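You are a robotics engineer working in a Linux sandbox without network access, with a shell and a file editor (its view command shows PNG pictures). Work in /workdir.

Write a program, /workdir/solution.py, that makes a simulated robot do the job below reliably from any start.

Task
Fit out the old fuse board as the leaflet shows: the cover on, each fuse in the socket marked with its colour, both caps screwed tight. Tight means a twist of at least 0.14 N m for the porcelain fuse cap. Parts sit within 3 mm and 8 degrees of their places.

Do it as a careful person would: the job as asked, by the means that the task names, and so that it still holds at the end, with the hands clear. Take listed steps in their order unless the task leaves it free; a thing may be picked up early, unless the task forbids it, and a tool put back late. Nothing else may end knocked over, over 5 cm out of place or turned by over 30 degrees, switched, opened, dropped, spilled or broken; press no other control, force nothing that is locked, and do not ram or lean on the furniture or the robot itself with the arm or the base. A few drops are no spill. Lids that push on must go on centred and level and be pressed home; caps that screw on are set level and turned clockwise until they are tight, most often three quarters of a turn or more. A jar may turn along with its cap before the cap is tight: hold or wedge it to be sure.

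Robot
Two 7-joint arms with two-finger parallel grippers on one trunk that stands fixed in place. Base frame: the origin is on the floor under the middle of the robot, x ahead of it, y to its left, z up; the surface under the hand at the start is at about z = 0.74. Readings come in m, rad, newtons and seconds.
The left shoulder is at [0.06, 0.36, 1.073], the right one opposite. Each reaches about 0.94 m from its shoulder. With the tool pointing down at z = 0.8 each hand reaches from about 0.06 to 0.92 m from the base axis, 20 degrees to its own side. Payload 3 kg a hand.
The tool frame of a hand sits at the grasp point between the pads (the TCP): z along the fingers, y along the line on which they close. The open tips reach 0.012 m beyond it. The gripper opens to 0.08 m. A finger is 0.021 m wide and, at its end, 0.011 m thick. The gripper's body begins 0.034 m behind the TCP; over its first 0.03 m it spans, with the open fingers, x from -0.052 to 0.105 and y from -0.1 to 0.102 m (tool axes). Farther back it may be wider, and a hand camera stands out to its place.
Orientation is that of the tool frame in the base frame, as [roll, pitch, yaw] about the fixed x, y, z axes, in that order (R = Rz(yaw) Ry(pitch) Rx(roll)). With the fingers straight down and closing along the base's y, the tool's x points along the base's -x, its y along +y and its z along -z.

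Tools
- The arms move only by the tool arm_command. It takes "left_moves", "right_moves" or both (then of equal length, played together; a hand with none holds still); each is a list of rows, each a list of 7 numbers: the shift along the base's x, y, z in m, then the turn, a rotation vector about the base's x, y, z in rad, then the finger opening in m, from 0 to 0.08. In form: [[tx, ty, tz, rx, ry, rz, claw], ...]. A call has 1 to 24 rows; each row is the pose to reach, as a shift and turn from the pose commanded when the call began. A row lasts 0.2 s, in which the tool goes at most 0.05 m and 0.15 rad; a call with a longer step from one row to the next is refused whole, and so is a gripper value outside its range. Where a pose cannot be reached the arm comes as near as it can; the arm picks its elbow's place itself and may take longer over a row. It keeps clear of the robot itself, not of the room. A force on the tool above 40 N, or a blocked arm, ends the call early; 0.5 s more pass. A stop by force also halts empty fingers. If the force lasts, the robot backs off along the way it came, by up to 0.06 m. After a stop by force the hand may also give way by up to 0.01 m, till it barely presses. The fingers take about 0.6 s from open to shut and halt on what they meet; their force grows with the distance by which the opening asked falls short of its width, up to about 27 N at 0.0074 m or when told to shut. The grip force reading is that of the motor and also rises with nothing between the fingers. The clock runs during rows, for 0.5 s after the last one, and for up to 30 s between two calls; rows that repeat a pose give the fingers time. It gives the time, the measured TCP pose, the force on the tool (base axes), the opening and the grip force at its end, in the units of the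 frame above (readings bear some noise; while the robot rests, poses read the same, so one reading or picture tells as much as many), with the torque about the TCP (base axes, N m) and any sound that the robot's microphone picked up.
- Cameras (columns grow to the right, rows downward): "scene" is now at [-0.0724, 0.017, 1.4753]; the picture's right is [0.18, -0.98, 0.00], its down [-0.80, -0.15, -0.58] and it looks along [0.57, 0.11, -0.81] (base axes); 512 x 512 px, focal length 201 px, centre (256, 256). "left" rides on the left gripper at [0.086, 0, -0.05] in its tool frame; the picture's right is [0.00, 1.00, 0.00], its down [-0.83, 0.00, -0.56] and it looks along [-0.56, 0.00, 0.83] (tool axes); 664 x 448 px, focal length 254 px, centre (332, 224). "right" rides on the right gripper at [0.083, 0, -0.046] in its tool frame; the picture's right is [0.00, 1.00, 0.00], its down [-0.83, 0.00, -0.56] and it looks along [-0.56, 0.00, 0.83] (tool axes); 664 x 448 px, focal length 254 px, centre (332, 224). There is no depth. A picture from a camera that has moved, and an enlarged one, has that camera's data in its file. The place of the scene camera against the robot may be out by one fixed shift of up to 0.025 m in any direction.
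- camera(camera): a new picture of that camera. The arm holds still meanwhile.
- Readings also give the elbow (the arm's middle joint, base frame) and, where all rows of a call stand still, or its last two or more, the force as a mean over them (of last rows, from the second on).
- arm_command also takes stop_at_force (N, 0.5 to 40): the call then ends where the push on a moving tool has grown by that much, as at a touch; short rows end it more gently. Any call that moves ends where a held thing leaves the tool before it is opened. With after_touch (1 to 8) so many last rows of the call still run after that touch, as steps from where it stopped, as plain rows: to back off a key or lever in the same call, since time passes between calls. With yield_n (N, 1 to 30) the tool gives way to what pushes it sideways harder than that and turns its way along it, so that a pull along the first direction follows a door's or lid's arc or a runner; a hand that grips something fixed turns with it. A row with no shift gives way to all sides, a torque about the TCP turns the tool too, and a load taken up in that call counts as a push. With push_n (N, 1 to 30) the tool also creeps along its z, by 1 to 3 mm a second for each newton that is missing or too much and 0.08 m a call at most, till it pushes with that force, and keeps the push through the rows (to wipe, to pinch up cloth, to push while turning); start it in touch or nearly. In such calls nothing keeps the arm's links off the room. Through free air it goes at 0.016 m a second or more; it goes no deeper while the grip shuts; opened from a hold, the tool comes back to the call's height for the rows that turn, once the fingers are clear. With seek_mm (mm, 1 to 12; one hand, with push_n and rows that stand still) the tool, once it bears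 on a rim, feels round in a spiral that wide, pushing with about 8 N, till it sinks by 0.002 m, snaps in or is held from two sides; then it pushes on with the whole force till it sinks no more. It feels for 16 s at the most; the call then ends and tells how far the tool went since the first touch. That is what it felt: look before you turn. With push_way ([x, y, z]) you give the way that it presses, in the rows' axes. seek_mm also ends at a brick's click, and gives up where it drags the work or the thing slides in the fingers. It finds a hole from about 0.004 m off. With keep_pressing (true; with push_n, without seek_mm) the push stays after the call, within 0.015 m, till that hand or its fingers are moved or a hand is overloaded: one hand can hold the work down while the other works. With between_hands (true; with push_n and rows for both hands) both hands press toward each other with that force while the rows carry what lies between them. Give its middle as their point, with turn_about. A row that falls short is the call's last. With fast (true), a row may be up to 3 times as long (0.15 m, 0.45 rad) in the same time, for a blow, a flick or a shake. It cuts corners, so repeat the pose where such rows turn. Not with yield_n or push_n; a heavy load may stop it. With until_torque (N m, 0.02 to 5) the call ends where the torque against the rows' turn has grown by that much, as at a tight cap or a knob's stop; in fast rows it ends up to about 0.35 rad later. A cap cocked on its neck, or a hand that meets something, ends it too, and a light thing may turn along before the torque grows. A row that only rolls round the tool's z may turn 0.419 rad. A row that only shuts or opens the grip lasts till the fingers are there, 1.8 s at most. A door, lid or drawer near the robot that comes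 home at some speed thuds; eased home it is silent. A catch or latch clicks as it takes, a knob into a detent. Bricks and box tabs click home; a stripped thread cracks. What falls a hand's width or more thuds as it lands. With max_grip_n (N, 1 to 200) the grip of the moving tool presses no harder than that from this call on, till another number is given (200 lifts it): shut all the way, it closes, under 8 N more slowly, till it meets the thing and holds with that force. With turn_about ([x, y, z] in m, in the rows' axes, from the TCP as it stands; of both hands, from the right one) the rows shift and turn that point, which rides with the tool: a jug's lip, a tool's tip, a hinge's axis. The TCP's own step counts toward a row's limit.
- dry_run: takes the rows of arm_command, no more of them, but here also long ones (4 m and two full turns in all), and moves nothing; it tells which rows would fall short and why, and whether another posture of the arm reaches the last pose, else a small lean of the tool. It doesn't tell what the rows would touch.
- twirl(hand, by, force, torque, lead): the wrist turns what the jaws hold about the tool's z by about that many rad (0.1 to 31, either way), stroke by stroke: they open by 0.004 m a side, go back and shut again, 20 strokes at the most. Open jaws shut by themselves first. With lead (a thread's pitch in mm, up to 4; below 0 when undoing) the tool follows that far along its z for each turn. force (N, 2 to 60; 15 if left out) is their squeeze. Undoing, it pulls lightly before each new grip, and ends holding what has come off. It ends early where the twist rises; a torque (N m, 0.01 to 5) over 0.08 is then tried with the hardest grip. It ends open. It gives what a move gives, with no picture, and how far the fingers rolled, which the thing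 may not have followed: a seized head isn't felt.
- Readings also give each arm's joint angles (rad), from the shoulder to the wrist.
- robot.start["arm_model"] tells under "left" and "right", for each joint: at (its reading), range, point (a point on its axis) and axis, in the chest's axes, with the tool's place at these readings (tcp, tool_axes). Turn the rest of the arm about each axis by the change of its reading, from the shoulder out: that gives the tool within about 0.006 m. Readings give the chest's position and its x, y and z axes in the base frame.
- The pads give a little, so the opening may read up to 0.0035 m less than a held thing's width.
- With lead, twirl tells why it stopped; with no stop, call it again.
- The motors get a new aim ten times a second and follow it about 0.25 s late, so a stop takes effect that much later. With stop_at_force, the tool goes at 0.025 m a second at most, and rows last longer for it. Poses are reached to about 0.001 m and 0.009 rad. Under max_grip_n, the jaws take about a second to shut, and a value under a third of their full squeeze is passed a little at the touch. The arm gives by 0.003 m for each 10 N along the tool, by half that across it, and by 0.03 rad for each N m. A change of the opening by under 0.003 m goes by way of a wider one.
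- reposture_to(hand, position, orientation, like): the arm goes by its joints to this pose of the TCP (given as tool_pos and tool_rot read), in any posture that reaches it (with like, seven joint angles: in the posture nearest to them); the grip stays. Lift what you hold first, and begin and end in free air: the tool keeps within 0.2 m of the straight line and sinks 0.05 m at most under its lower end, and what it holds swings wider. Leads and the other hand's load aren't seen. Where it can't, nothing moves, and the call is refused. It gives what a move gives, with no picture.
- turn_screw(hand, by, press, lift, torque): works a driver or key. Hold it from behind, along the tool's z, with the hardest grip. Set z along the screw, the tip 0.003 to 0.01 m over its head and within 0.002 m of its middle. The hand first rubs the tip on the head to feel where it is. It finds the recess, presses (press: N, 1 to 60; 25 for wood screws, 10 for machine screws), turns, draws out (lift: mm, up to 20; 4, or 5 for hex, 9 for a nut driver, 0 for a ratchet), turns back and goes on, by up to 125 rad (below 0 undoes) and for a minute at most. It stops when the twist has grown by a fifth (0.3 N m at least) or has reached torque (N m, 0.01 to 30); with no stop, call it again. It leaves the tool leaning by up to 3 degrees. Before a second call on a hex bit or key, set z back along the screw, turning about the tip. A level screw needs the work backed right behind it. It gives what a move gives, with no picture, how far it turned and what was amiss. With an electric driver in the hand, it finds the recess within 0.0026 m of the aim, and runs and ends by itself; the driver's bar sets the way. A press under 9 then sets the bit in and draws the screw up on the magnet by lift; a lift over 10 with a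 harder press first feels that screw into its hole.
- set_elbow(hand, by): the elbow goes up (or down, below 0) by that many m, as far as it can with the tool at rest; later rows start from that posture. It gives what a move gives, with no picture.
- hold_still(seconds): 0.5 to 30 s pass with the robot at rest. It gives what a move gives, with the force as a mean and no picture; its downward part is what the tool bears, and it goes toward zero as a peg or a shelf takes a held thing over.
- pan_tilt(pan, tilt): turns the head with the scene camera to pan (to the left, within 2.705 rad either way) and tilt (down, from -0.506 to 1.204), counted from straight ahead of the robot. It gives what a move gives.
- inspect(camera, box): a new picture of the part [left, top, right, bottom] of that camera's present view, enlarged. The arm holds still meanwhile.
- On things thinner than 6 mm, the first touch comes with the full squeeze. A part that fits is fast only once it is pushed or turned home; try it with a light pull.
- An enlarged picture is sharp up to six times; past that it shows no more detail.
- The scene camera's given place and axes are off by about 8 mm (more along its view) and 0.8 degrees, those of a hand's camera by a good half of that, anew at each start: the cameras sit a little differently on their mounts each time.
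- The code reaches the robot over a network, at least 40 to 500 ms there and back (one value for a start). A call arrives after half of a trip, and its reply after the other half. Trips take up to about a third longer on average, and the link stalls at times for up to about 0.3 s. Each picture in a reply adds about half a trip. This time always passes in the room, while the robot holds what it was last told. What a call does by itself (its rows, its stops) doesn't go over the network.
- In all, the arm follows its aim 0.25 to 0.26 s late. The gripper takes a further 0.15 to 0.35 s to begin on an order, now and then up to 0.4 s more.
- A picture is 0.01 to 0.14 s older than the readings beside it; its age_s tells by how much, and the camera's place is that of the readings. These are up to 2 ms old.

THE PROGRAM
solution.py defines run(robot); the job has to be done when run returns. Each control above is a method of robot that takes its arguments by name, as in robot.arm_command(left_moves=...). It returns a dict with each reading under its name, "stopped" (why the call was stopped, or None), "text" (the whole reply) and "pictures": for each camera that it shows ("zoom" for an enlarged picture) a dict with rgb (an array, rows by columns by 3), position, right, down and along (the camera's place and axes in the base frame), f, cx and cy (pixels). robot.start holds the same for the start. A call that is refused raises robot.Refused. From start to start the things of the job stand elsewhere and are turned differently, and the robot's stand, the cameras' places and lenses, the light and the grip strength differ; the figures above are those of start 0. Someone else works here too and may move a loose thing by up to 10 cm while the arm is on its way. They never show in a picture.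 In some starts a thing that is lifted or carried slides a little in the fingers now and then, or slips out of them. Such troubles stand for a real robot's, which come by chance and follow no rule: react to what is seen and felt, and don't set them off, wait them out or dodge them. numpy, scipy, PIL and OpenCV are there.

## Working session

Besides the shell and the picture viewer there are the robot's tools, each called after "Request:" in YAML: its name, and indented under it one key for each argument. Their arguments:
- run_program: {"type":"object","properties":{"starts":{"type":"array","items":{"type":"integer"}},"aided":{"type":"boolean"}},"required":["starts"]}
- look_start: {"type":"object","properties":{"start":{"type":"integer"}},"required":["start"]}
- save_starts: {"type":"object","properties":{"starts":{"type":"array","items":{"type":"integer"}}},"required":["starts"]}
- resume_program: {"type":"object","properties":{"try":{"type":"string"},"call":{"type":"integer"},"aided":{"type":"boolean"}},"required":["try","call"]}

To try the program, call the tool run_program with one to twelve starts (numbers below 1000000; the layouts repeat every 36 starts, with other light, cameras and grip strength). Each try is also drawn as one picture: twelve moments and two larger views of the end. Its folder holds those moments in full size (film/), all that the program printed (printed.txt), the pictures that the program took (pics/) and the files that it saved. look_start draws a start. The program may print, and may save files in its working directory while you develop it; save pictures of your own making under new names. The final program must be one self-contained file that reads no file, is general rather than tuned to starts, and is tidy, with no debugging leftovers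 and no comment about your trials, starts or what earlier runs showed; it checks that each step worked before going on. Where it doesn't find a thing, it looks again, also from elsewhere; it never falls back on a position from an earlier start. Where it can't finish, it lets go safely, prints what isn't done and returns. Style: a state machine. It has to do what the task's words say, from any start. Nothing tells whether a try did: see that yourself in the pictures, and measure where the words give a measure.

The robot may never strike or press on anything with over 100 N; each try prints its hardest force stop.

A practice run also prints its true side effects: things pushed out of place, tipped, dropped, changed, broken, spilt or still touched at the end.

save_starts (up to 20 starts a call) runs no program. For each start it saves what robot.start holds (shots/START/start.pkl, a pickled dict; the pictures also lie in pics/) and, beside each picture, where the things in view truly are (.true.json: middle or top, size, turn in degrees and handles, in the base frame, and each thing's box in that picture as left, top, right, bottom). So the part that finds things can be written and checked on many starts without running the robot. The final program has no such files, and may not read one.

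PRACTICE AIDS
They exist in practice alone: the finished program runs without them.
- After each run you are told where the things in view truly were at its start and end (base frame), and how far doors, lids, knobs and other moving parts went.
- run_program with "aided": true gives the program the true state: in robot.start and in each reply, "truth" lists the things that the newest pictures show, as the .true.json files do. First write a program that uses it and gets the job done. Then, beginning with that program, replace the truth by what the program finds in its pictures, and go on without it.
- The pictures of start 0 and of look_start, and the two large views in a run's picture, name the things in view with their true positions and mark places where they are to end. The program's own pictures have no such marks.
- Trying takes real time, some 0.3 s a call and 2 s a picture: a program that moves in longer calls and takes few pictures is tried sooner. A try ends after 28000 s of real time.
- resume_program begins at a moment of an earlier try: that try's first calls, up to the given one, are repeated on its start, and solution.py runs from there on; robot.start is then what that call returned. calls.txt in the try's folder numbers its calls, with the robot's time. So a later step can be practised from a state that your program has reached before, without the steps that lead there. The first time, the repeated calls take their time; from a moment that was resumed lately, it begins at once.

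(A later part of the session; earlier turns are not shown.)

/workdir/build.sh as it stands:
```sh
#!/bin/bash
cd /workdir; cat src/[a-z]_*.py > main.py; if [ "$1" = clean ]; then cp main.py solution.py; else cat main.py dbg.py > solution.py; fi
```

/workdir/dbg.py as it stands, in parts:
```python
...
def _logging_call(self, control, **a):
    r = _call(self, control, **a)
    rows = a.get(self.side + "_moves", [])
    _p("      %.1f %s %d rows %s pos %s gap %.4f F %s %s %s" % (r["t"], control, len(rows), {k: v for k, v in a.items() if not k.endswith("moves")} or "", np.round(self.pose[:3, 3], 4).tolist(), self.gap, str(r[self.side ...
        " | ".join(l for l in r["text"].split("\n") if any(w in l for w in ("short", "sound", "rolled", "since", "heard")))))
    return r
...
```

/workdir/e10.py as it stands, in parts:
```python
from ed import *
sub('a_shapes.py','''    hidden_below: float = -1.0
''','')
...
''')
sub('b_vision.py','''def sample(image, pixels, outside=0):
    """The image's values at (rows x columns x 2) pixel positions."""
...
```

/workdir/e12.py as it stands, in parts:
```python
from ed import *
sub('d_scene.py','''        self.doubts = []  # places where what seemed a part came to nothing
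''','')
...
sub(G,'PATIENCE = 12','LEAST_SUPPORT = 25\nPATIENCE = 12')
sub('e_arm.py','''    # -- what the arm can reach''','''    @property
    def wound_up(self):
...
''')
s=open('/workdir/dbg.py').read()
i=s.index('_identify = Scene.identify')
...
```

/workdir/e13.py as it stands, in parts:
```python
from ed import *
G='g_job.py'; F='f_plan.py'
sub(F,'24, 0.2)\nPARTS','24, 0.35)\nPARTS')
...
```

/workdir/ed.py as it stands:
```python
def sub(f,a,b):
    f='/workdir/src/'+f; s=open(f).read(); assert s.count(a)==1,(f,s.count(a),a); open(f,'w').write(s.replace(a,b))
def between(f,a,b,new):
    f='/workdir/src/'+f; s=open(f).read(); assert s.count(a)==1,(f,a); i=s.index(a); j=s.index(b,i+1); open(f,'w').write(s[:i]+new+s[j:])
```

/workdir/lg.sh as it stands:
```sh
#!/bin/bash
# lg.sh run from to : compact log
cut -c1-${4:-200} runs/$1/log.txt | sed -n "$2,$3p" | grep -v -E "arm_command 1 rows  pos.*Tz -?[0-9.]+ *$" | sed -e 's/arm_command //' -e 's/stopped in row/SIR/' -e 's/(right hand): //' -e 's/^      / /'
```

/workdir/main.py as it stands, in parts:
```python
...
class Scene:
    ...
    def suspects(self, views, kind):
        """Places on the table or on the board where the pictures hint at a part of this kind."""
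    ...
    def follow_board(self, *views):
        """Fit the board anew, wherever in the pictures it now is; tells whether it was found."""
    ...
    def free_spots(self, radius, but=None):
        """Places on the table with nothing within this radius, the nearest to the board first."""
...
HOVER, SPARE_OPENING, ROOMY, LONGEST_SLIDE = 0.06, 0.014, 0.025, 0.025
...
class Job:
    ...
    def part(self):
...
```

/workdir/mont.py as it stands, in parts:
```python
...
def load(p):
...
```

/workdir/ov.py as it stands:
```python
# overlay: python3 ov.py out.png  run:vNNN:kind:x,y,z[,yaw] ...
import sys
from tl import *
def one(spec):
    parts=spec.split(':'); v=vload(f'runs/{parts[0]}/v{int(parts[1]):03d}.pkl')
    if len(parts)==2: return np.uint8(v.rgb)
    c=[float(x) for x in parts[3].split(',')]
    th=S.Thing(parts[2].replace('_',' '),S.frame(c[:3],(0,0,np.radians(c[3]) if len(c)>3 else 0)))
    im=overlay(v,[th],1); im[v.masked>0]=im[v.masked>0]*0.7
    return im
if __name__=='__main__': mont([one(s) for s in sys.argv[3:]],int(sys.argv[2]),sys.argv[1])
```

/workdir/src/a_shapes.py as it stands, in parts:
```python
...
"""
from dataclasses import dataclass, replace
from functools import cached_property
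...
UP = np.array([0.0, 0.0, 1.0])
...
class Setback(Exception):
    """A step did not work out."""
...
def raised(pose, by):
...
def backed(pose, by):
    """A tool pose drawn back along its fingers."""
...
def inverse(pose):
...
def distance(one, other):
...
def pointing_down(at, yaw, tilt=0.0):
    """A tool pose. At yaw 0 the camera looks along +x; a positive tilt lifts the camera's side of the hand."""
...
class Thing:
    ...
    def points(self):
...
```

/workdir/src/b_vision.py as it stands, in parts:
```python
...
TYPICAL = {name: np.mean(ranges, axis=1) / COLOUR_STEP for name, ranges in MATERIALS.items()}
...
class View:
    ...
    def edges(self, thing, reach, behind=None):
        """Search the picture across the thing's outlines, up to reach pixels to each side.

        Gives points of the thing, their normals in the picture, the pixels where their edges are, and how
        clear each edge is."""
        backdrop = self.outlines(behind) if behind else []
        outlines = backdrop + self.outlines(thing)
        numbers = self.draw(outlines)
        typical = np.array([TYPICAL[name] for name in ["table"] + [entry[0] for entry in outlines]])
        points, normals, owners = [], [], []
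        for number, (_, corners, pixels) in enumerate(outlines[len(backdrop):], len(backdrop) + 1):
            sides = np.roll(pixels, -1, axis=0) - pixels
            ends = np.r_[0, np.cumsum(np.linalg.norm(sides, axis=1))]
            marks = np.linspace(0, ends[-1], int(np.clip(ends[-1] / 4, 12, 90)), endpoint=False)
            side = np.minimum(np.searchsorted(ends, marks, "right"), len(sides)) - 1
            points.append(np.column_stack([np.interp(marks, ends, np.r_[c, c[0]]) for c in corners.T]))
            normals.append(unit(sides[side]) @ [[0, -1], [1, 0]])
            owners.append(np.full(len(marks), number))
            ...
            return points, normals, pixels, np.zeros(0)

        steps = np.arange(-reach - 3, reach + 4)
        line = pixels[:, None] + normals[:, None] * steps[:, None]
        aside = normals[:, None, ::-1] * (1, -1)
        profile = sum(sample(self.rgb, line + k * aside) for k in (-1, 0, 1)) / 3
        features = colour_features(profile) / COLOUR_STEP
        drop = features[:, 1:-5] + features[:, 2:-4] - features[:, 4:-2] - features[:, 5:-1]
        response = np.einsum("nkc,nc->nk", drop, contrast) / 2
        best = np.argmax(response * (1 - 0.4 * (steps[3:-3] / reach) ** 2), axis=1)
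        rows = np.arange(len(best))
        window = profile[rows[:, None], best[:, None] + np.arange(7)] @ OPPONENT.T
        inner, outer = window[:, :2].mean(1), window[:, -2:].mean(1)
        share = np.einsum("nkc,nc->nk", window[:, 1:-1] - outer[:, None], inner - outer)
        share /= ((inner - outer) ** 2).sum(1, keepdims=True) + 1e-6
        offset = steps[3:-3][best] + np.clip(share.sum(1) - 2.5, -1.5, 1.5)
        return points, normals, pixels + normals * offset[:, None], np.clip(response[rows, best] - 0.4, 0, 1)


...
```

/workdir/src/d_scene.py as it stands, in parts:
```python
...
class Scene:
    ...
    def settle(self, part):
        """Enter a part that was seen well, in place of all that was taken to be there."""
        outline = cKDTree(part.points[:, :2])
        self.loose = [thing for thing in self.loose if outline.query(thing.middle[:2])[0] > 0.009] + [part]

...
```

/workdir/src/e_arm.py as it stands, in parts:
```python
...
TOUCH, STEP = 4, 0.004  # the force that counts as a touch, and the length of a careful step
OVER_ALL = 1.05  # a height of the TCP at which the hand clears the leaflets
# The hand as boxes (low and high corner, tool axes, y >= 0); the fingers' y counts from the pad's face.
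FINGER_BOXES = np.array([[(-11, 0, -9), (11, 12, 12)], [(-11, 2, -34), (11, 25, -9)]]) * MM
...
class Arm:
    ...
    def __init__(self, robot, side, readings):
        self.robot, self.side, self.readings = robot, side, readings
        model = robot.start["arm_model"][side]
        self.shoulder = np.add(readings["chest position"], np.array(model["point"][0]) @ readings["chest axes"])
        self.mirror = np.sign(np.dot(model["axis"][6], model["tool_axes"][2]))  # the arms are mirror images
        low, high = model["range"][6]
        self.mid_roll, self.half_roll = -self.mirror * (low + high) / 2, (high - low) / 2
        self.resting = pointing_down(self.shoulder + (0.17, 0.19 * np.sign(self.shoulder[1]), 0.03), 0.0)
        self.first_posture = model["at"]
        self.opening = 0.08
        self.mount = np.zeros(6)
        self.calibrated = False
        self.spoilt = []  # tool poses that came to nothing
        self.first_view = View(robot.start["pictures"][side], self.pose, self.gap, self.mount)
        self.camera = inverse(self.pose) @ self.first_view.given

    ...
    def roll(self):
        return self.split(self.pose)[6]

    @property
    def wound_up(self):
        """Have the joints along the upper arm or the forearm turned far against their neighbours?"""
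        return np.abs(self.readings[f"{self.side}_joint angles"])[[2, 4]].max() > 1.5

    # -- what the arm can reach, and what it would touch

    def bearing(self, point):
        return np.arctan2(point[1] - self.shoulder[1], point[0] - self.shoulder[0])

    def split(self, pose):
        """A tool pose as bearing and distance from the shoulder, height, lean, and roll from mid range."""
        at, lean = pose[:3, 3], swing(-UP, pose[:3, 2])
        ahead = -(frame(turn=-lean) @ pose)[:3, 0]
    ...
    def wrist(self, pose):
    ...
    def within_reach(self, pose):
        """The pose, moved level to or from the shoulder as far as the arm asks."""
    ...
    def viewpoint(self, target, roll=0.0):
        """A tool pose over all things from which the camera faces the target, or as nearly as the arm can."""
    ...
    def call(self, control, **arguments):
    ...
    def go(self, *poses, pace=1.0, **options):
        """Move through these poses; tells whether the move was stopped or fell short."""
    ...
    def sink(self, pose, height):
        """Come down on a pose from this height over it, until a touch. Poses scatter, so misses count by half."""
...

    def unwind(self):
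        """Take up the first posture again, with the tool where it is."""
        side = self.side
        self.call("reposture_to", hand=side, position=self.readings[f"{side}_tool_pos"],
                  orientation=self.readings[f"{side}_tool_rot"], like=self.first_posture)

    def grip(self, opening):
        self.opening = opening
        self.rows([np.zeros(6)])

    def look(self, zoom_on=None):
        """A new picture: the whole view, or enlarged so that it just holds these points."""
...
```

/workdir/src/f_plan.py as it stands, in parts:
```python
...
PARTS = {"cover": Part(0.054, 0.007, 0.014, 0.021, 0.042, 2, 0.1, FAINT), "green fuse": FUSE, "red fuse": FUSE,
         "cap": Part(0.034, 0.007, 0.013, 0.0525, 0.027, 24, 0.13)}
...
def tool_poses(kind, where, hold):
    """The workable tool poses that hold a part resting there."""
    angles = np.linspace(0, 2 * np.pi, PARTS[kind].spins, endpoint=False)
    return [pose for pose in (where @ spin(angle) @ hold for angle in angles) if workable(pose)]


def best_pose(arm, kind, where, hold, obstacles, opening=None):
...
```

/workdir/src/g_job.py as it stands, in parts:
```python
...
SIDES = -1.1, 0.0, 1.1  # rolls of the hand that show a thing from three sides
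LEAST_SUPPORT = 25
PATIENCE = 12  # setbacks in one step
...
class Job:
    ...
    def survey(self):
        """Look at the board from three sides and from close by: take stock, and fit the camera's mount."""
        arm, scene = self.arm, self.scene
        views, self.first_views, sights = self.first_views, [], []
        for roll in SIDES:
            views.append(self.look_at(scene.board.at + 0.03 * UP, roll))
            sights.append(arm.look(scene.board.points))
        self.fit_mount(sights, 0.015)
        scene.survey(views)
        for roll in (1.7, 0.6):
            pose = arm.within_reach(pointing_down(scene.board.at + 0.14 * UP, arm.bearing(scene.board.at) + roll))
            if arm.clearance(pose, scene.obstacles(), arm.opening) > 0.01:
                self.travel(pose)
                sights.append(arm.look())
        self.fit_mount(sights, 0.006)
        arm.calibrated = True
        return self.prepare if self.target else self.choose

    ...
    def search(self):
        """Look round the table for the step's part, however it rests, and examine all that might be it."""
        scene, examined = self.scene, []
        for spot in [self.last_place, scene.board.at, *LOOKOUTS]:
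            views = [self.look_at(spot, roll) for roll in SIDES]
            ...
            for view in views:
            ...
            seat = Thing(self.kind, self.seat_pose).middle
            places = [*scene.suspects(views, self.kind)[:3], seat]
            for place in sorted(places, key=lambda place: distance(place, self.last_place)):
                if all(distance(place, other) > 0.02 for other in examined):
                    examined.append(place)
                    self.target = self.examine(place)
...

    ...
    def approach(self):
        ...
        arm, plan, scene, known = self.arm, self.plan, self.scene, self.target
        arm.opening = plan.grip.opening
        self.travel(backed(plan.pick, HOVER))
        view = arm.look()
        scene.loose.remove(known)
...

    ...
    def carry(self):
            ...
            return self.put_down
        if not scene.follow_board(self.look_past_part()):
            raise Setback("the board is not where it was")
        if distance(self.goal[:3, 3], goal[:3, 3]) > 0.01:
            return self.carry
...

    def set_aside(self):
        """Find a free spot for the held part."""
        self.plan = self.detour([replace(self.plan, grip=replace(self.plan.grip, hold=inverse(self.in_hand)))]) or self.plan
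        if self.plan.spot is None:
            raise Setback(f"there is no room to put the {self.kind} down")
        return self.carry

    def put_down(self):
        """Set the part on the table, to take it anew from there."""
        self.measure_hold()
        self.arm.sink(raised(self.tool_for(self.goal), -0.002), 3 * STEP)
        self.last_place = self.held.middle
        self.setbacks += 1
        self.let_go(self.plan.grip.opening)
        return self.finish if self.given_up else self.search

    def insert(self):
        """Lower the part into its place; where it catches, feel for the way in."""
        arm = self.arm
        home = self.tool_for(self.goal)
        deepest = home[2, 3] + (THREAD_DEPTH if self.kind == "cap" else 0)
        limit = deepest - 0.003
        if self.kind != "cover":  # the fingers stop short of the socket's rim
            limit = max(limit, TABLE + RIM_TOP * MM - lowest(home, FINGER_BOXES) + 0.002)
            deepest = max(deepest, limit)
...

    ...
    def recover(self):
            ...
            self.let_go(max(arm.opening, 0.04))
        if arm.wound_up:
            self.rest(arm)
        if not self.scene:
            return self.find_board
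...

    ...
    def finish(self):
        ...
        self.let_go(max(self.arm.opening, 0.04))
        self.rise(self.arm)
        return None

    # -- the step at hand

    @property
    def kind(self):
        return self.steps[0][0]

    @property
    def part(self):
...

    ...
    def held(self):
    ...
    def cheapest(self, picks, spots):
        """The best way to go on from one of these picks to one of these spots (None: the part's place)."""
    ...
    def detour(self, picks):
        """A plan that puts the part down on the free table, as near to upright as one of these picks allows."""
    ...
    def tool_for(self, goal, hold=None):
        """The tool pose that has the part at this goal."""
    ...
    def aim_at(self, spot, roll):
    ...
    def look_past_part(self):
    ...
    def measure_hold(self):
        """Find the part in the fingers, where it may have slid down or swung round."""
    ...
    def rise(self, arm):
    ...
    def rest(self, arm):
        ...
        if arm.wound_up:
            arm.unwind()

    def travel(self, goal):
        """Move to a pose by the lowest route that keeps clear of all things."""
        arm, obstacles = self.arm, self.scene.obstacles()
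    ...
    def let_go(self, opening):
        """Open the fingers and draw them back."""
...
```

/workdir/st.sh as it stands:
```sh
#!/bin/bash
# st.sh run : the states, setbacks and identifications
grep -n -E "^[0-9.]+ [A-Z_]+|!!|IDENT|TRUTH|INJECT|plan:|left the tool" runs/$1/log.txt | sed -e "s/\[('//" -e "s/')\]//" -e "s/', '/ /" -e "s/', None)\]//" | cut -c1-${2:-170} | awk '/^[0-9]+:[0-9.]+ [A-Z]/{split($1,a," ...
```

View /workdir/o.png

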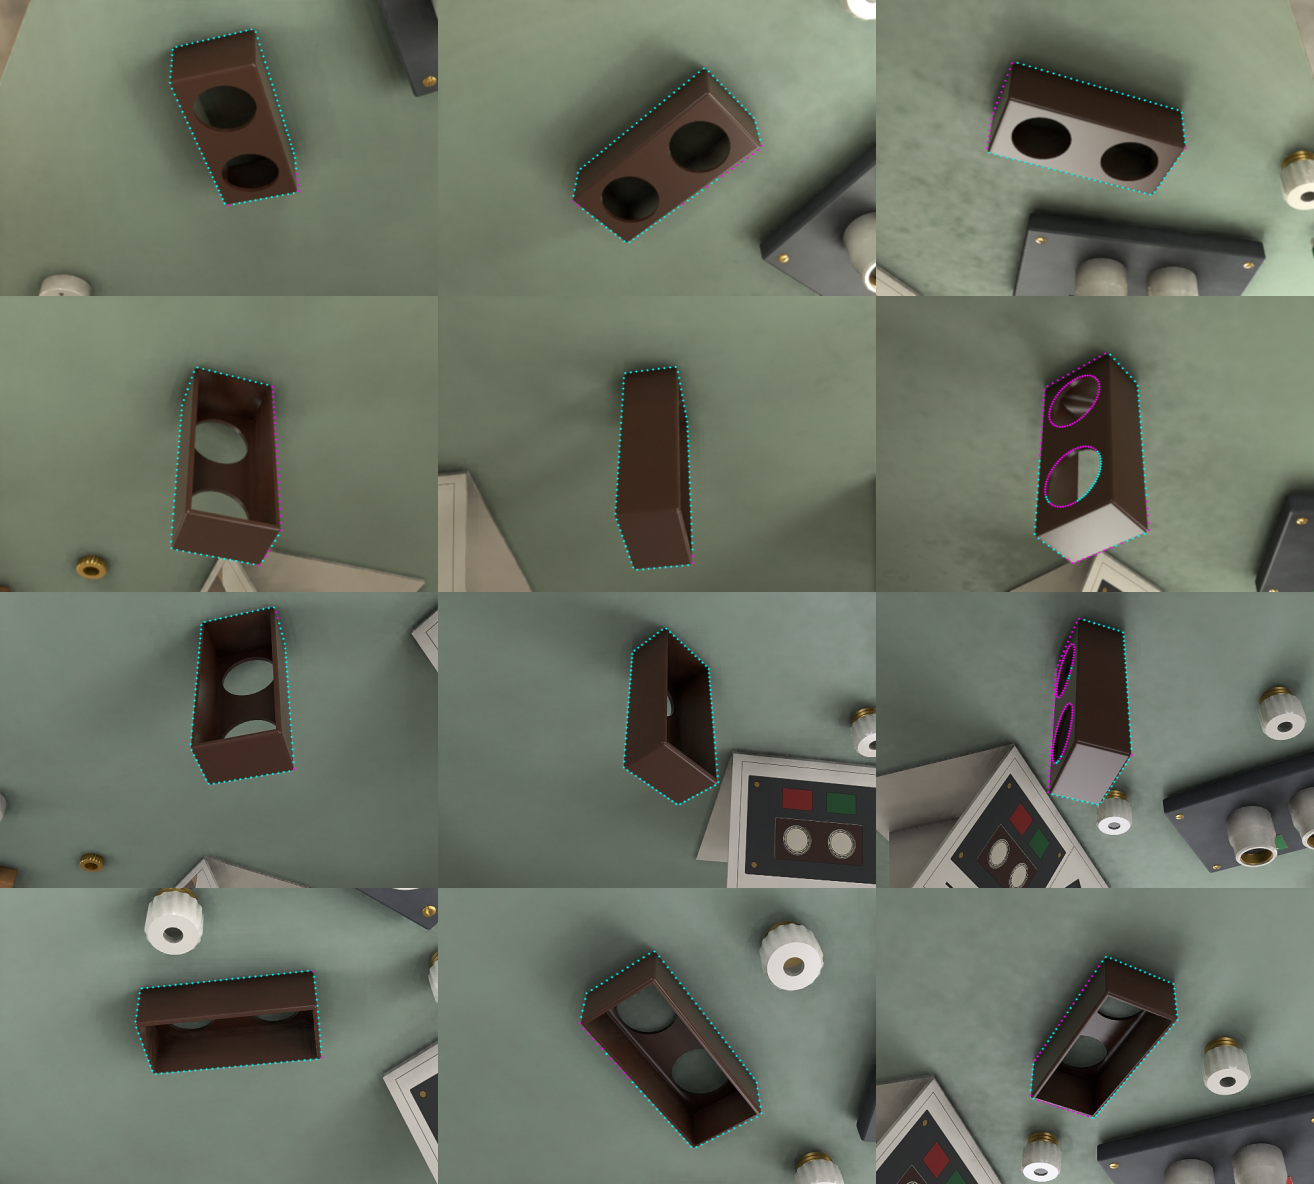

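```bash
cd /workdir; cat > e14.py <<'E'
from ed import *
import re
for f in ('a_shapes.py','b_vision.py'):
    s=open('/workdir/src/'+f).read(); open('/workdir/src/'+f,'w').write(s.replace('"dark"','"hole"'))
sub('b_vision.py','''        typical = np.array([TYPICAL[name] for name in ["table"] + [entry[0] for entry in outlines]])
''','''        materials = np.array(["table"] + [entry[0] for entry in outlines])
        typical = np.array([TYPICAL[name] for name in materials])
''')
sub('b_vision.py','''        response = np.einsum("nkc,nc->nk", drop, contrast) / 2
''','''        response = np.einsum("nkc,nc->nk", drop, contrast) / 2
        holes = materials[owners[keep]] == "hole"  # what shows through a hole may be lighter or darker
        response[holes] = np.abs(drop[holes, :, 0]) / 2
''')
sub('d_scene.py','cKDTree(part.points[:, :2])','cKDTree(np.vstack([part.points, part.middle])[:, :2])')
E
python3 e14.py; ./build.sh; export OMP_NUM_THREADS=1 OPENBLAS_NUM_THREADS=1; sed -i 's/    near=\[t/    if len(sys.argv)>3 and d["kind"]!=sys.argv[3]: continue\n    near=[t/' u2.py; python3 u2.py 'runs/03[456]*' near cover > a.out & ./lg.sh 036_start8 474 535 175 | grep -v "fit\[measure"; ./lg.sh 036_start8 506 527 | grep "fit\[" | sort -k4 -n -r | head -3; wait; cut -c1-150 a.out
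```

```text
526.3 GRASP [('cap', 'green')]
 531.6 2 rows {'stop_at_force': 4} pos [0.4774, -0.2562, 0.7833] gap 0.0480 F [-0.5, -0.1, -0.4] Tz 0.00  
    v076 zoom
 fit[refit] cap score 0.58 at [0.4664, -0.2336, 0.7769] moved [-0.7  0.7 -0.2] tilt 87.3
 533.5 4 rows {'stop_at_force': 4} pos [0.4753, -0.2514, 0.7807] gap 0.0480 F [0.6, -0.9, -0.6] Tz -0.02  
 536.4 2 rows  pos [0.4767, -0.253, 0.8415] gap 0.0324 F [0.5, 0.2, -1.1] Tz -0.01  
536.4 CARRY [('cap', 'green')]
 543.1 19 rows  pos [0.4367, -0.2028, 0.8677] gap 0.0324 F [0.4, -0.8, -0.8] Tz -0.01 J[-1.0, -0.7, 1.7, 2.8, 2.6, 0.7, -2.1]  
    v077 whole
  !! Setback('the board is not where it was')
543.1 RECOVER [('cap', 'green')]
 545.8 5 rows  pos [0.4734, -0.1854, 1.0493] gap 0.0324 F [0.5, -0.4, 0.5] Tz -0.02 J[-0.4, -0.7, 1.0, 2.7, 1.8, 0.4, -1.4]  
 549.1 12 rows  pos [0.226, -0.5519, 1.1045] gap 0.0324 F [0.3, -0.5, -0.8] Tz -0.01  
 551.9 10 rows  pos [0.3843, -0.204, 1.0521] gap 0.0322 F [0.8, 0.1, -0.7] Tz 0.00  
    v078 whole
   loose: [('stand', [0.379, 0.044], 0.84), ('cap', [0.522, 0.128], 0.73), ('cap', [0.38, -0.695], 0.54), ('cap', [0.248, -0.506], 0.5), ('cap', [0.376, -0.726], 0.44)]
551.9 CARRY [('cap', 'green')]
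 555.4 8 rows  pos [0.4337, -0.2037, 0.8662] gap 0.0322 F [1.2, -0.4, 0.2] Tz 0.02 J[-1.0, -0.8, 1.7, 2.8, 2.6, 0.7, -2.0]  
    v079 whole
  !! Setback('the board is not where it was')
555.4 RECOVER [('cap', 'green')]
 558.4 5 rows  pos [0.4705, -0.1896, 1.0511] gap 0.0322 F [-0.5, -0.2, -1.0] Tz -0.01 J[-0.5, -0.8, 1.0, 2.8, 1.8, 0.5, -1.4]  
 561.4 11 rows  pos [0.2335, -0.5456, 1.1033] gap 0.0322 F [-0.1, 0.1, -0.4] Tz 0.01  
 564.2 10 rows  pos [0.3777, -0.2072, 1.0511] gap 0.0322 F [-0.5, 0.8, -0.7] Tz -0.01  
    v080 whole
   loose: [('stand', [0.379, 0.044], 0.84), ('cap', [0.522, 0.128], 0.73), ('cap', [0.38, -0.695], 0.54), ('cap', [0.248, -0.506], 0.5), ('cap', [0.376, -0.726], 0.44)]
564.2 SET_ASIDE [('cap', 'green')]
   cpu 4.1
564.2 CARRY [('cap', 'green')]
 573.4 16 rows  pos [0.3077, -0.1784, 0.7874] gap 0.0322 F [-0.1, -0.8, 0.2] Tz 0.01 J[-0.7, -0.9, 2.1, 2.9, 0.7, 0.3, -1.5]  
573.4 PUT_DOWN [('cap', 'green')]
    v081 zoom
  !! Setback('the cap cannot be brought to its place as it is held')
573.4 RECOVER [('cap', 'green')]
 576.6 6 rows  pos [0.3068, -0.1757, 1.0462] gap 0.0322 F [0.0, -0.2, -0.9] Tz 0.00  
 581.2 19 rows  pos [0.2318, -0.5529, 1.1075] gap 0.0322 F [0.5, 0.3, 0.3] Tz 0.00  
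 583.9 10 rows  pos [0.3773, -0.2052, 1.0483] gap 0.0322 F [-0.1, -0.1, 0.2] Tz -0.03  
    v082 whole
   loose: [('stand', [0.379, 0.044], 0.84), ('cap', [0.522, 0.128], 0.73), ('cap', [0.38, -0.695], 0.54), ('cap', [0.248, -0.506], 0.5), ('cap', [0.376, -0.726], 0.44)]
583.9 SET_ASIDE [('cap', 'green')]
583.9 CARRY [('cap', 'green')]
  !! Setback('the cap cannot be brought to its place as it is held')
 fit[measure_hold] cap score 0.62 at [0.322, -0.1931, 0.7753] moved [ 0.8 -1.2 -0.2] tilt 72.5
 fit[measure_hold] cap score 0.62 at [0.3219, -0.193, 0.7755] moved [ 0.7 -1.1 -5. ] tilt 71.8
 fit[measure_hold] cap score 0.61 at [0.3221, -0.1932, 0.7751] moved [ 0.9 -1.3  4.7] tilt 73.4
035_start12/id015.pkl cover old 0.59 nsus 1 new 0.80 sup 291 tilt 90 (2.6+9.8s) truth tilt 90 err [-0.3  -0.17 -0.37] sus err [1. 0. 5.] z 0.767
035_start12/id022.pkl cover old 0.61 nsus 1 new 0.88 sup 238 tilt 90 (2.3+10.2s) truth tilt 90 err [ 0.19  0.09 -0.29] sus err [-2. -5. -9.] z 0.801
035_start3/id015.pkl cover old 0.80 nsus 1 new 0.89 sup 208 tilt 178 (2.2+7.6s) truth tilt 180 err [-1.08  0.3  -0.4 ] sus err [ 5.  3. -6.] z 0.758
035_start3/id022.pkl cover old 0.56 nsus 1 new 0.57 sup 63 tilt 90 (1.8+5.9s) truth tilt 90 err [-0.64 -0.13  0.17] sus err [  5.  -4. -39.] z 0.801
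036_start12/id019.pkl cover old 0.86 nsus 1 new 0.86 sup 192 tilt 179 (1.0+4.6s) truth tilt 180 err [ 0.54  0.05 -0.6 ] sus err [ -2. -12.  -6.] z 0.7
036_start12/id028.pkl cover old 0.65 nsus 1 new 0.92 sup 304 tilt 90 (1.0+4.6s) truth tilt 90 err [-0.14  0.   -0.74] sus err [-3. -7. 31.] z 0.801
036_start3/id013.pkl cover old 0.84 nsus 1 new 0.71 sup 275 tilt 1 (1.2+3.9s) truth tilt 0 err [-0.81  0.26 -0.69] sus err [-10.  -5.  -6.] z 0.758
036_start3/id022.pkl cover old 0.56 nsus 1 new 0.70 sup 153 tilt 90 (0.9+4.2s) truth tilt 90 err [ 0.03  0.39 -0.63] sus err [ 6.  0. 11.] z 0.801
036_start8/id013.pkl cover old 0.72 nsus 1 new 0.89 sup 492 tilt 1 (0.9+3.7s) truth tilt 0 err [-0.53 -0.41 -0.79] sus err [-7. -1. 14.] z 0.758
```

```bash
cd /workdir; python3 ov.py o.png 2 036_start8:75 036_start8:76 036_start8:77 036_start8:81; ./st.sh 036_start14 | tail -12 | cut -c1-170; ./lg.sh 036_start14 601 616 200
```

```text
599:PREPARE 
   plan: cost 4.24 left pick [-1.032  0.735  0.76  -0.295 -0.516  0.    -1.845] gripcost 2.30 spot None
601:APPROACH 607:GRASP 
   !! Setback('the fingers did not get down')
611:RECOVER 619:SEARCH 
   IDENTIFY v99 at [ 0.439 -0.276  0.752] -> score 0.92 support 207 middle [ 0.441 -0.273  0.757] z-axis [-0.871  0.491 -0.   ] tilt 90
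   TRUTH [0.44, -0.273, 0.757] yaw 60.0 tilt 90 [0.739, 0.775]
   TRUTH [0.377, -0.076, 0.809] yaw 29.0 tilt 0 [0.792, 0.825]
642:PREPARE 
   plan: cost 5.45 right pick [ 0.231  0.387  0.762 -0.258 -0.544  0.     1.598] gripcost 3.30 spot None
646:APPROACH 651:GRASP 659:CARRY 669:INSERT 676:CHECK 686:TIGHTEN 746:CHECK 756:NEXT_STEP 757:FINISH 

825.0 APPROACH [('cap', 'red')]
 841.2 24 rows  pos [0.3776, -0.2596, 0.9159] gap 0.0478 F [0.7, -0.6, 0.7] Tz 0.02 J[-1.5, -0.6, 2.6, 1.9, -0.2, 0.3, -1.7]  
 843.4 6 rows  pos [0.4083, -0.2545, 0.8091] gap 0.0478 F [0.1, 0.7, 0.2] Tz 0.03 J[-1.6, -0.8, 2.6, 1.9, -0.4, 0.0, -2.0]  
    v095 whole
 fit[refit] cap score 0.78 at [0.4553, -0.2814, 0.7571] moved [0.  0.  0.3] tilt 89.7
   loose: [('stand', [0.379, 0.146], 0.92), ('cap', [0.455, -0.281], 0.78)]
843.4 GRASP [('cap', 'red')]
 846.4 1 rows  pos [0.4083, -0.2539, 0.8111] gap 0.0478 F [-0.2, 0.1, -0.2] Tz 0.00 J[-1.6, -0.8, 2.6, 1.9, -0.4, 0.0, -2.0]  
 849.2 2 rows {'stop_at_force': 4} pos [0.4259, -0.2641, 0.7775] gap 0.0478 F [0.2, 0.0, 1.3] Tz -0.02 J[-1.7, -0.9, 2.7, 1.8, -0.4, 0.0, -2.1] SIR 2 (left hand): the force
  !! Setback('the fingers did not get down')
849.2 RECOVER [('cap', 'red')]
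 850.4 1 rows  pos [0.4258, -0.2644, 0.7776] gap 0.0478 F [-0.1, -0.4, 0.5] Tz 0.01 J[-1.7, -0.9, 2.7, 1.8, -0.4, 0.0, -2.1]  
 852.2 4 rows  pos [0.3978, -0.2466, 0.8303] gap 0.0478 F [-0.3, 0.3, 0.0] Tz 0.01 J[-1.6, -0.7, 2.6, 1.9, -0.4, 0.1, -2.0]  
 854.2 5 rows  pos [0.3965, -0.2496, 1.0471] gap 0.0478 F [0.4, -0.4, -0.1] Tz -0.04 J[-1.5, -0.3, 2.5, 1.9, -0.3, 0.4, -2.3]  
 860.0 23 rows  pos [0.3633, 0.5172, 1.0945] gap 0.0478 F [0.5, -0.1, 0.6] Tz 0.06 J[-2.6, 1.2, 2.3, 2.6, -0.7, 1.4, -0.5]  
 862.3 6 rows  pos [0.2319, 0.55, 1.1045] gap 0.0478 F [0.7, 0.3, -0.6] Tz 0.02 J[-2.8, 1.5, 2.4, 2.7, -0.7, 1.8, 0.0]  
```

View /workdir/o.png

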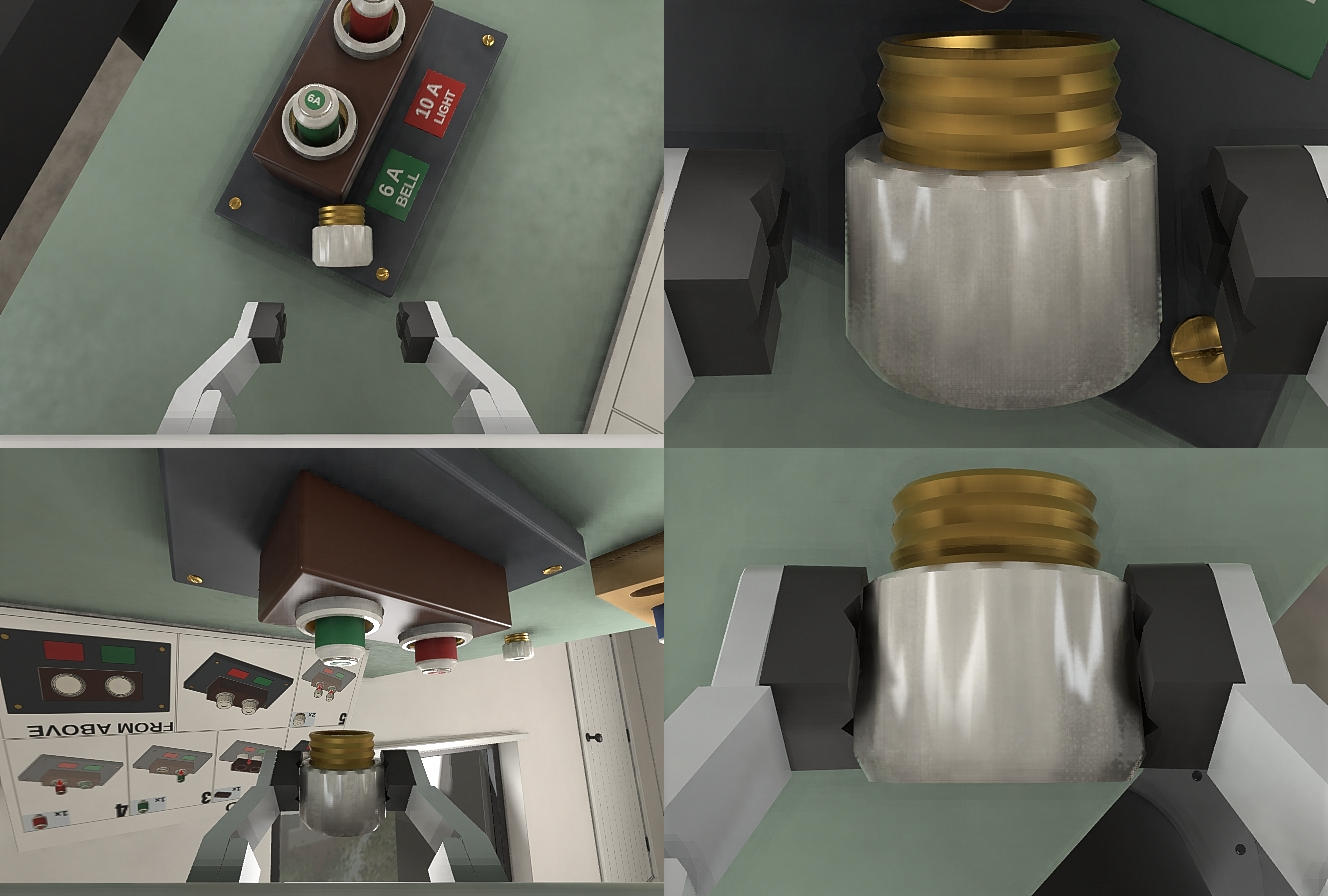

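```bash
cd /workdir; cat > e15.py <<'E'
from ed import *
G='g_job.py'; A='e_arm.py'
between(A,'    @property\n    def wound_up','    # -- what the arm can reach','''    @property
    def joints(self):
        return self.readings[f"{self.side}_joint angles"]

''')
between(A,'    def unwind(self):','    def grip(self','''    def unwind(self):
        """Moves that go round in circles wind the first joint up against the third; undo that, high over all."""
        if abs(self.mirror * self.joints[0] - self.bearing(self.wrist(self.pose))) > MOST_WINDING:
            self.go(self.within_reach(raised(self.pose, OVER_ALL + 0.07 - self.height)))
            first, last = self.mirror * self.bearing(self.wrist(self.pose)), -self.mirror * (self.roll + self.mid_roll)
            with suppress(self.robot.Refused):
                self.call("reposture_to", hand=self.side, position=self.readings[f"{self.side}_tool_pos"],
                          orientation=self.readings[f"{self.side}_tool_rot"],
                          like=[float(angle) for angle in (first, 0, 0, self.joints[3], 0, 1, last)])

''')
sub(A,'        self.first_posture = model["at"]\n','')
sub(A,'# The hand as boxes','MOST_WINDING = 1.0\n# The hand as boxes')
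sub('a_shapes.py','from dataclasses','from contextlib import suppress\nfrom dataclasses')
sub(G,'''        if arm.wound_up:
            self.rest(arm)
''','')
sub(G,'''        if arm.wound_up:
            arm.unwind()
''','')
sub(G,'''        self.rise(self.arm)
        if not self.holding:
            self.arm.opening = 0.08
''','''        self.rise(self.arm)
        self.arm.unwind()
        if not self.holding:
            self.arm.opening = 0.08
''')
sub(G,'''        arm.opening = plan.grip.opening
        self.travel(backed(plan.pick, HOVER))
''','''        arm.unwind()
        arm.opening = plan.grip.opening
        self.travel(backed(plan.pick, HOVER))
''')
sub(G,'''        for roll in SIDES:
            self.aim_at(place, roll)
            views.append(self.arm.look(around))
''','''        for roll in SIDES[::-1] if self.arm.roll > self.arm.split(self.arm.viewpoint(place))[6] else SIDES:
            self.aim_at(place, roll)
            views.append(self.arm.look(around))
''')
sub(G,'''        if not scene.follow_board(self.look_past_part()):
            raise Setback("the board is not where it was")
''','''        if not scene.follow_board(self.look_past_part()) and not self.plan.setbacks:
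            raise Setback("the board is not seen where it was")
''')
between(G,'    def set_aside(','    def insert(','''    def set_aside(self):
        """Find a free spot for the held part: in a good stance if the hold allows it, else as it hangs."""
        plan = replace(self.plan, grip=replace(self.plan.grip, hold=inverse(self.in_hand)))
        height = max(0.02, Thing(self.kind, self.in_hand).points[:, 2].max())
        hanging = [pointing_down(spot + height * UP, self.arm.bearing(spot)) @ self.in_hand
                   for spot in self.scene.free_spots(self.held.radius)[:40]]
        self.plan = self.detour([plan]) or self.cheapest([plan], hanging) or self.plan
        if self.plan.spot is None:
            raise Setback(f"there is no room to put the {self.kind} down")
        return self.carry

    def put_down(self):
        """Set the part on the table, to take it anew from there."""
        down = self.tool_for(self.goal)
        self.measure_hold()
        with suppress(Setback):
            down = self.tool_for(self.goal)
        self.arm.sink(raised(down, -0.002), 3 * STEP)
        self.last_place = self.held.middle
        self.setbacks += 1
        self.let_go(self.plan.grip.opening)
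        return self.finish if self.given_up else self.search

''')
sub(G,'''            places = [*scene.suspects(views, self.kind)[:3], seat]
            for place in sorted(places, key=lambda place: distance(place, self.last_place)):
''','''            places = [*scene.suspects(views, self.kind)[:3], seat]
            ranks = [distance(place, self.last_place) + 0.06 * rank for rank, place in enumerate(places)]
            for place in np.array(places)[np.argsort(ranks)]:
''')
sub(G,'LEAST_SUPPORT = 25','LEAST_SUPPORT = 35')
s=open('/workdir/dbg.py').read()
s=s.replace('''(" J%s" % np.round(r[self.side + "_joint angles"], 1).tolist() if self.wound_up or control == "reposture_to" else "")''','''" W%.1f" % (self.mirror * self.joints[0] - self.bearing(self.wrist(self.pose))) + (" J%s" % np.round(self.joints, 1).tolist() if "short" in r["text"] or control == "reposture_to" else "")''')
s=s.replace('if not k.endswith("moves")}','if not k.endswith("moves") and control != "reposture_to"}')
open('/workdir/dbg.py','w').write(s)
E
python3 e15.py; ./build.sh; sed -i 's/Tz -?\[0-9.\]+ \*\$/Tz -?[0-9.]+ W[-0-9.]+ *$/' lg.sh; cat sim.py t11.py t18.py; python3 - <<'E'
import pickle
s=pickle.load(open('/workdir/shots/12/start.pkl','rb'))
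print(s['arm_model']['left']['axis'], s['arm_model']['left']['range'], s['arm_model']['left']['tool_axes'])
E
```

```text
from tl import *
class R:
    def __init__(s,n): s.start=pickle.load(open(f'shots/{n}/start.pkl','rb'))
    class Refused(Exception): pass
def job(n):
    J=S.Job(R(n)); th=things(n); B=[t for t in th if t.kind=='board'][0]
    J.scene=S.Scene(B); J.scene.loose=[t for t in th if t is not B]
    for t in J.scene.loose: t.score=1
    J.scene.leaflets=[S.Thing('leaflet',S.frame((*t['centre'][:2],S.TABLE),(0,0,np.radians(t['yaw']+90)))) for t in truth(n) if 'leaflet' in t['name']]
    J.scene.bare[:]=1
    return J
from sim import *
import sys
from itertools import chain
def plan(J,c):
    J.target=c; picks=J.picks()
    return J.cheapest([p for p in picks if p.grip.fits],[None]) or J.detour(picks)
def tilt(p): return np.sign(p[2,0])*np.arccos(-p[2,2])
def seq(J,c):
    out=[]
    for i in range(4):
        t0=time.time(); J.scene.settle(c); p=plan(J,c)
        if not p: out.append('NONE'); break
        out.append('%.1f%s w%.0f t%.2f r%.1f %.0fs'%(p.cost,p.arm.side[0],p.grip.width*1000,tilt(p.pick),p.arm.split(p.pick)[6],time.time()-t0))
        J.scene.loose.remove(c)
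        if p.spot is None: return p.cost,out
        out[-1]+=' -> %.2f %s'%(p.spot[2,2],np.round(p.spot[:2,3],2))
        c=S.Thing(c.kind,p.spot,1)
        if -0.5<c.pose[2,2]<-0.1:
            st=S.stances(c.kind); c.pose=c.pose@S.inverse(st[2])@st[1]
    return 99,out
def bare(J,n):
    L=[l for l in J.scene.leaflets if S.distance(l.at,J.scene.board.at)<0.45]
    stand=[t for t in J.scene.loose if t.kind=='stand']
    if stand:
        a=np.round(S.rotvec(stand[0].pose)[2]/(np.pi/4))*np.pi/4; nrm=np.array([-np.sin(a),np.cos(a)]); nrm*=np.sign(nrm[0]); d=(S.GRID[...,:2]-stand[0].at[:2])@nrm; side=(S.GRID[...,:2]-stand[0].at[:2])@np.array([-nrm[1],nrm[0]])
        J.scene.bare[:]=np.where((d>-0.1)&(d<0.5)&(side<0.15),1,-1)
if __name__=='__main__':
  for n in map(int,sys.argv[1:]) if sys.argv[1:] else range(36):
    J=job(n); bare(J,n); out=[]; loose=list(J.scene.loose)
    for k in ('cover','green fuse','red fuse','cap'):
        J.steps=[s for s in S.STEPS if s[0]==k]; J.grips=S.grips(k)
        for c in [t for t in loose if t.kind==k]:
            cost,o=seq(J,c)
            if cost>0.9 or len(o)>1: out.append(k+' '+' ; '.join(o))
    if out: print(n,' | '.join(out),flush=True)
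from t11 import *
rng=np.random.default_rng(int(sys.argv[1])); bad=0
for it in range(int(sys.argv[2])):
    n=rng.integers(36); J=job(n); bare(J,n); si=rng.integers(5); J.steps=list(S.STEPS[si:]); k=J.kind; J.grips=S.grips(k)
    for kk,lab in S.STEPS[:si]:
        J.scene.fitted[lab]=kk; J.scene.loose.remove([t for t in J.scene.loose if t.kind==kk][0])
    J.scene.reshape_board()
    own=[t for t in J.scene.loose if t.kind==k]
    if not own: continue
    own=own[0]; J.scene.loose.remove(own)
    sti=rng.choice([1,2,3] if k=='cover' else [1,3] if k=='cap' else [1]); st=S.stances(k)[sti]
    for _ in range(100):
        at=own.at+(J.seat_pose[:3,3]-own.at)*rng.uniform(0,1)+rng.normal(0,0.04,3); at[2]=S.TABLE
        c=S.Thing(k,S.frame(at,(0,0,rng.uniform(0,6.3)))@st,1)
        loc=S.apply(S.inverse(J.scene.board.pose),c.middle); on=abs(loc[0])<0.095 and abs(loc[1])<0.06
        if on: c.pose=S.raised(c.pose,0.021)
        ob=J.scene.obstacles(); ob=ob[ob[:,2]>0.765] if on else ob
        gap=S.cKDTree(ob[:,:2]).query(c.points[:,:2])[0].min()
        if gap>0.004: break
    cost,o=seq(J,c); bad+=cost>50
    print(n,k,'stance',sti,'slab' if on else 'table','gap %.0f'%(gap*1000),np.round(at[:2],2),' ; '.join(o),flush=True)
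print('bad',bad)
[[0.0, 0.0, -1.0], [0.3282, 0.9446, 0.0], [0.0151, -0.0053, -0.9999], [0.4086, 0.9127, 0.0014], [-0.7831, 0.3498, 0.5141], [0.4079, 0.913, 0.0001], [-0.0001, 0.0, 1.0]] [[-2.86234, 2.86234], [-1.72788, 1.72788], [-2.86234, 2.86234], [0.10472, 3.03687], [-2.86234, 2.86234], [-0.57596, 3.12414], [-3.64774, 2.07694]] [[-1.0, -0.0004, -0.0001], [-0.0004, 1.0, 0.0], [0.0001, 0.0, -1.0]]
```

```bash
cd /workdir; cat > e16.py <<'E'
from ed import *
sub('f_plan.py','''    angles = np.linspace(0, 2 * np.pi, PARTS[kind].spins, endpoint=False)
''','''    angles = np.linspace(0, 2 * np.pi, PARTS[kind].spins, endpoint=False)
    if kind != "cover":  # count from the turn at which the fingers close level
        angles += np.arctan2(where[2, 1], where[2, 0])
''')
E
python3 e16.py; ./build.sh; export OMP_NUM_THREADS=1 OPENBLAS_NUM_THREADS=1; (timeout 500 python3 t18.py 1 70 > a.out 2>&1 &  timeout 500 python3 t18.py 2 70 > b.out 2>&1; wait); cat a.out b.out | grep -c .; grep -h "NONE\|bad\|Error" a.out b.out; awk '{print $2,$(NF)}' a.out b.out | sort | uniq -c | sort -k1 -n -r | head -20
```

```text
142
16 green fuse stance 1 slab gap 19 [ 0.39 -0.44] NONE
25 red fuse stance 1 table gap 10 [0.48 0.06] NONE
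19 cover stance 2 table gap 22 [ 0.88 -0.26] NONE
13 red fuse stance 1 table gap 31 [0.56 0.07] NONE
bad 5
1 green fuse stance 1 table gap 42 [0.64 0.19] NONE
30 green fuse stance 1 table gap 22 [ 0.53 -0.14] NONE
8 green fuse stance 1 table gap 5 [ 0.38 -0.09] NONE
6 red fuse stance 1 table gap 4 [ 0.76 -0.03] NONE
15 green fuse stance 1 table gap 10 [ 0.55 -0.09] NONE
3 cap stance 1 table gap 5 [ 0.53 -0.24] NONE
8 red fuse stance 1 table gap 9 [ 0.42 -0.01] NONE
29 red fuse stance 1 slab gap 5 [ 0.62 -0.11] NONE
33 green fuse stance 1 table gap 14 [ 0.63 -0.05] NONE
35 cover stance 2 table gap 9 [ 0.73 -0.16] NONE
27 cap stance 1 slab gap 12 [ 0.6  -0.08] NONE
bad 11
     45 cap 1s
     22 cap 2s
     12 cover 1s
     10 red 1s
      8 green 1s
      6 red 2s
      6 green NONE
      6 cover 0s
      5 red NONE
      5 green 2s
      3 cover 2s
      2 red 4s
      2 cover NONE
      2 cap NONE
      1 red 3s
      1 green 6s
      1 cover -0.24]
      1 cap 5s
      1 cap 4s
      1 cap 3s
```

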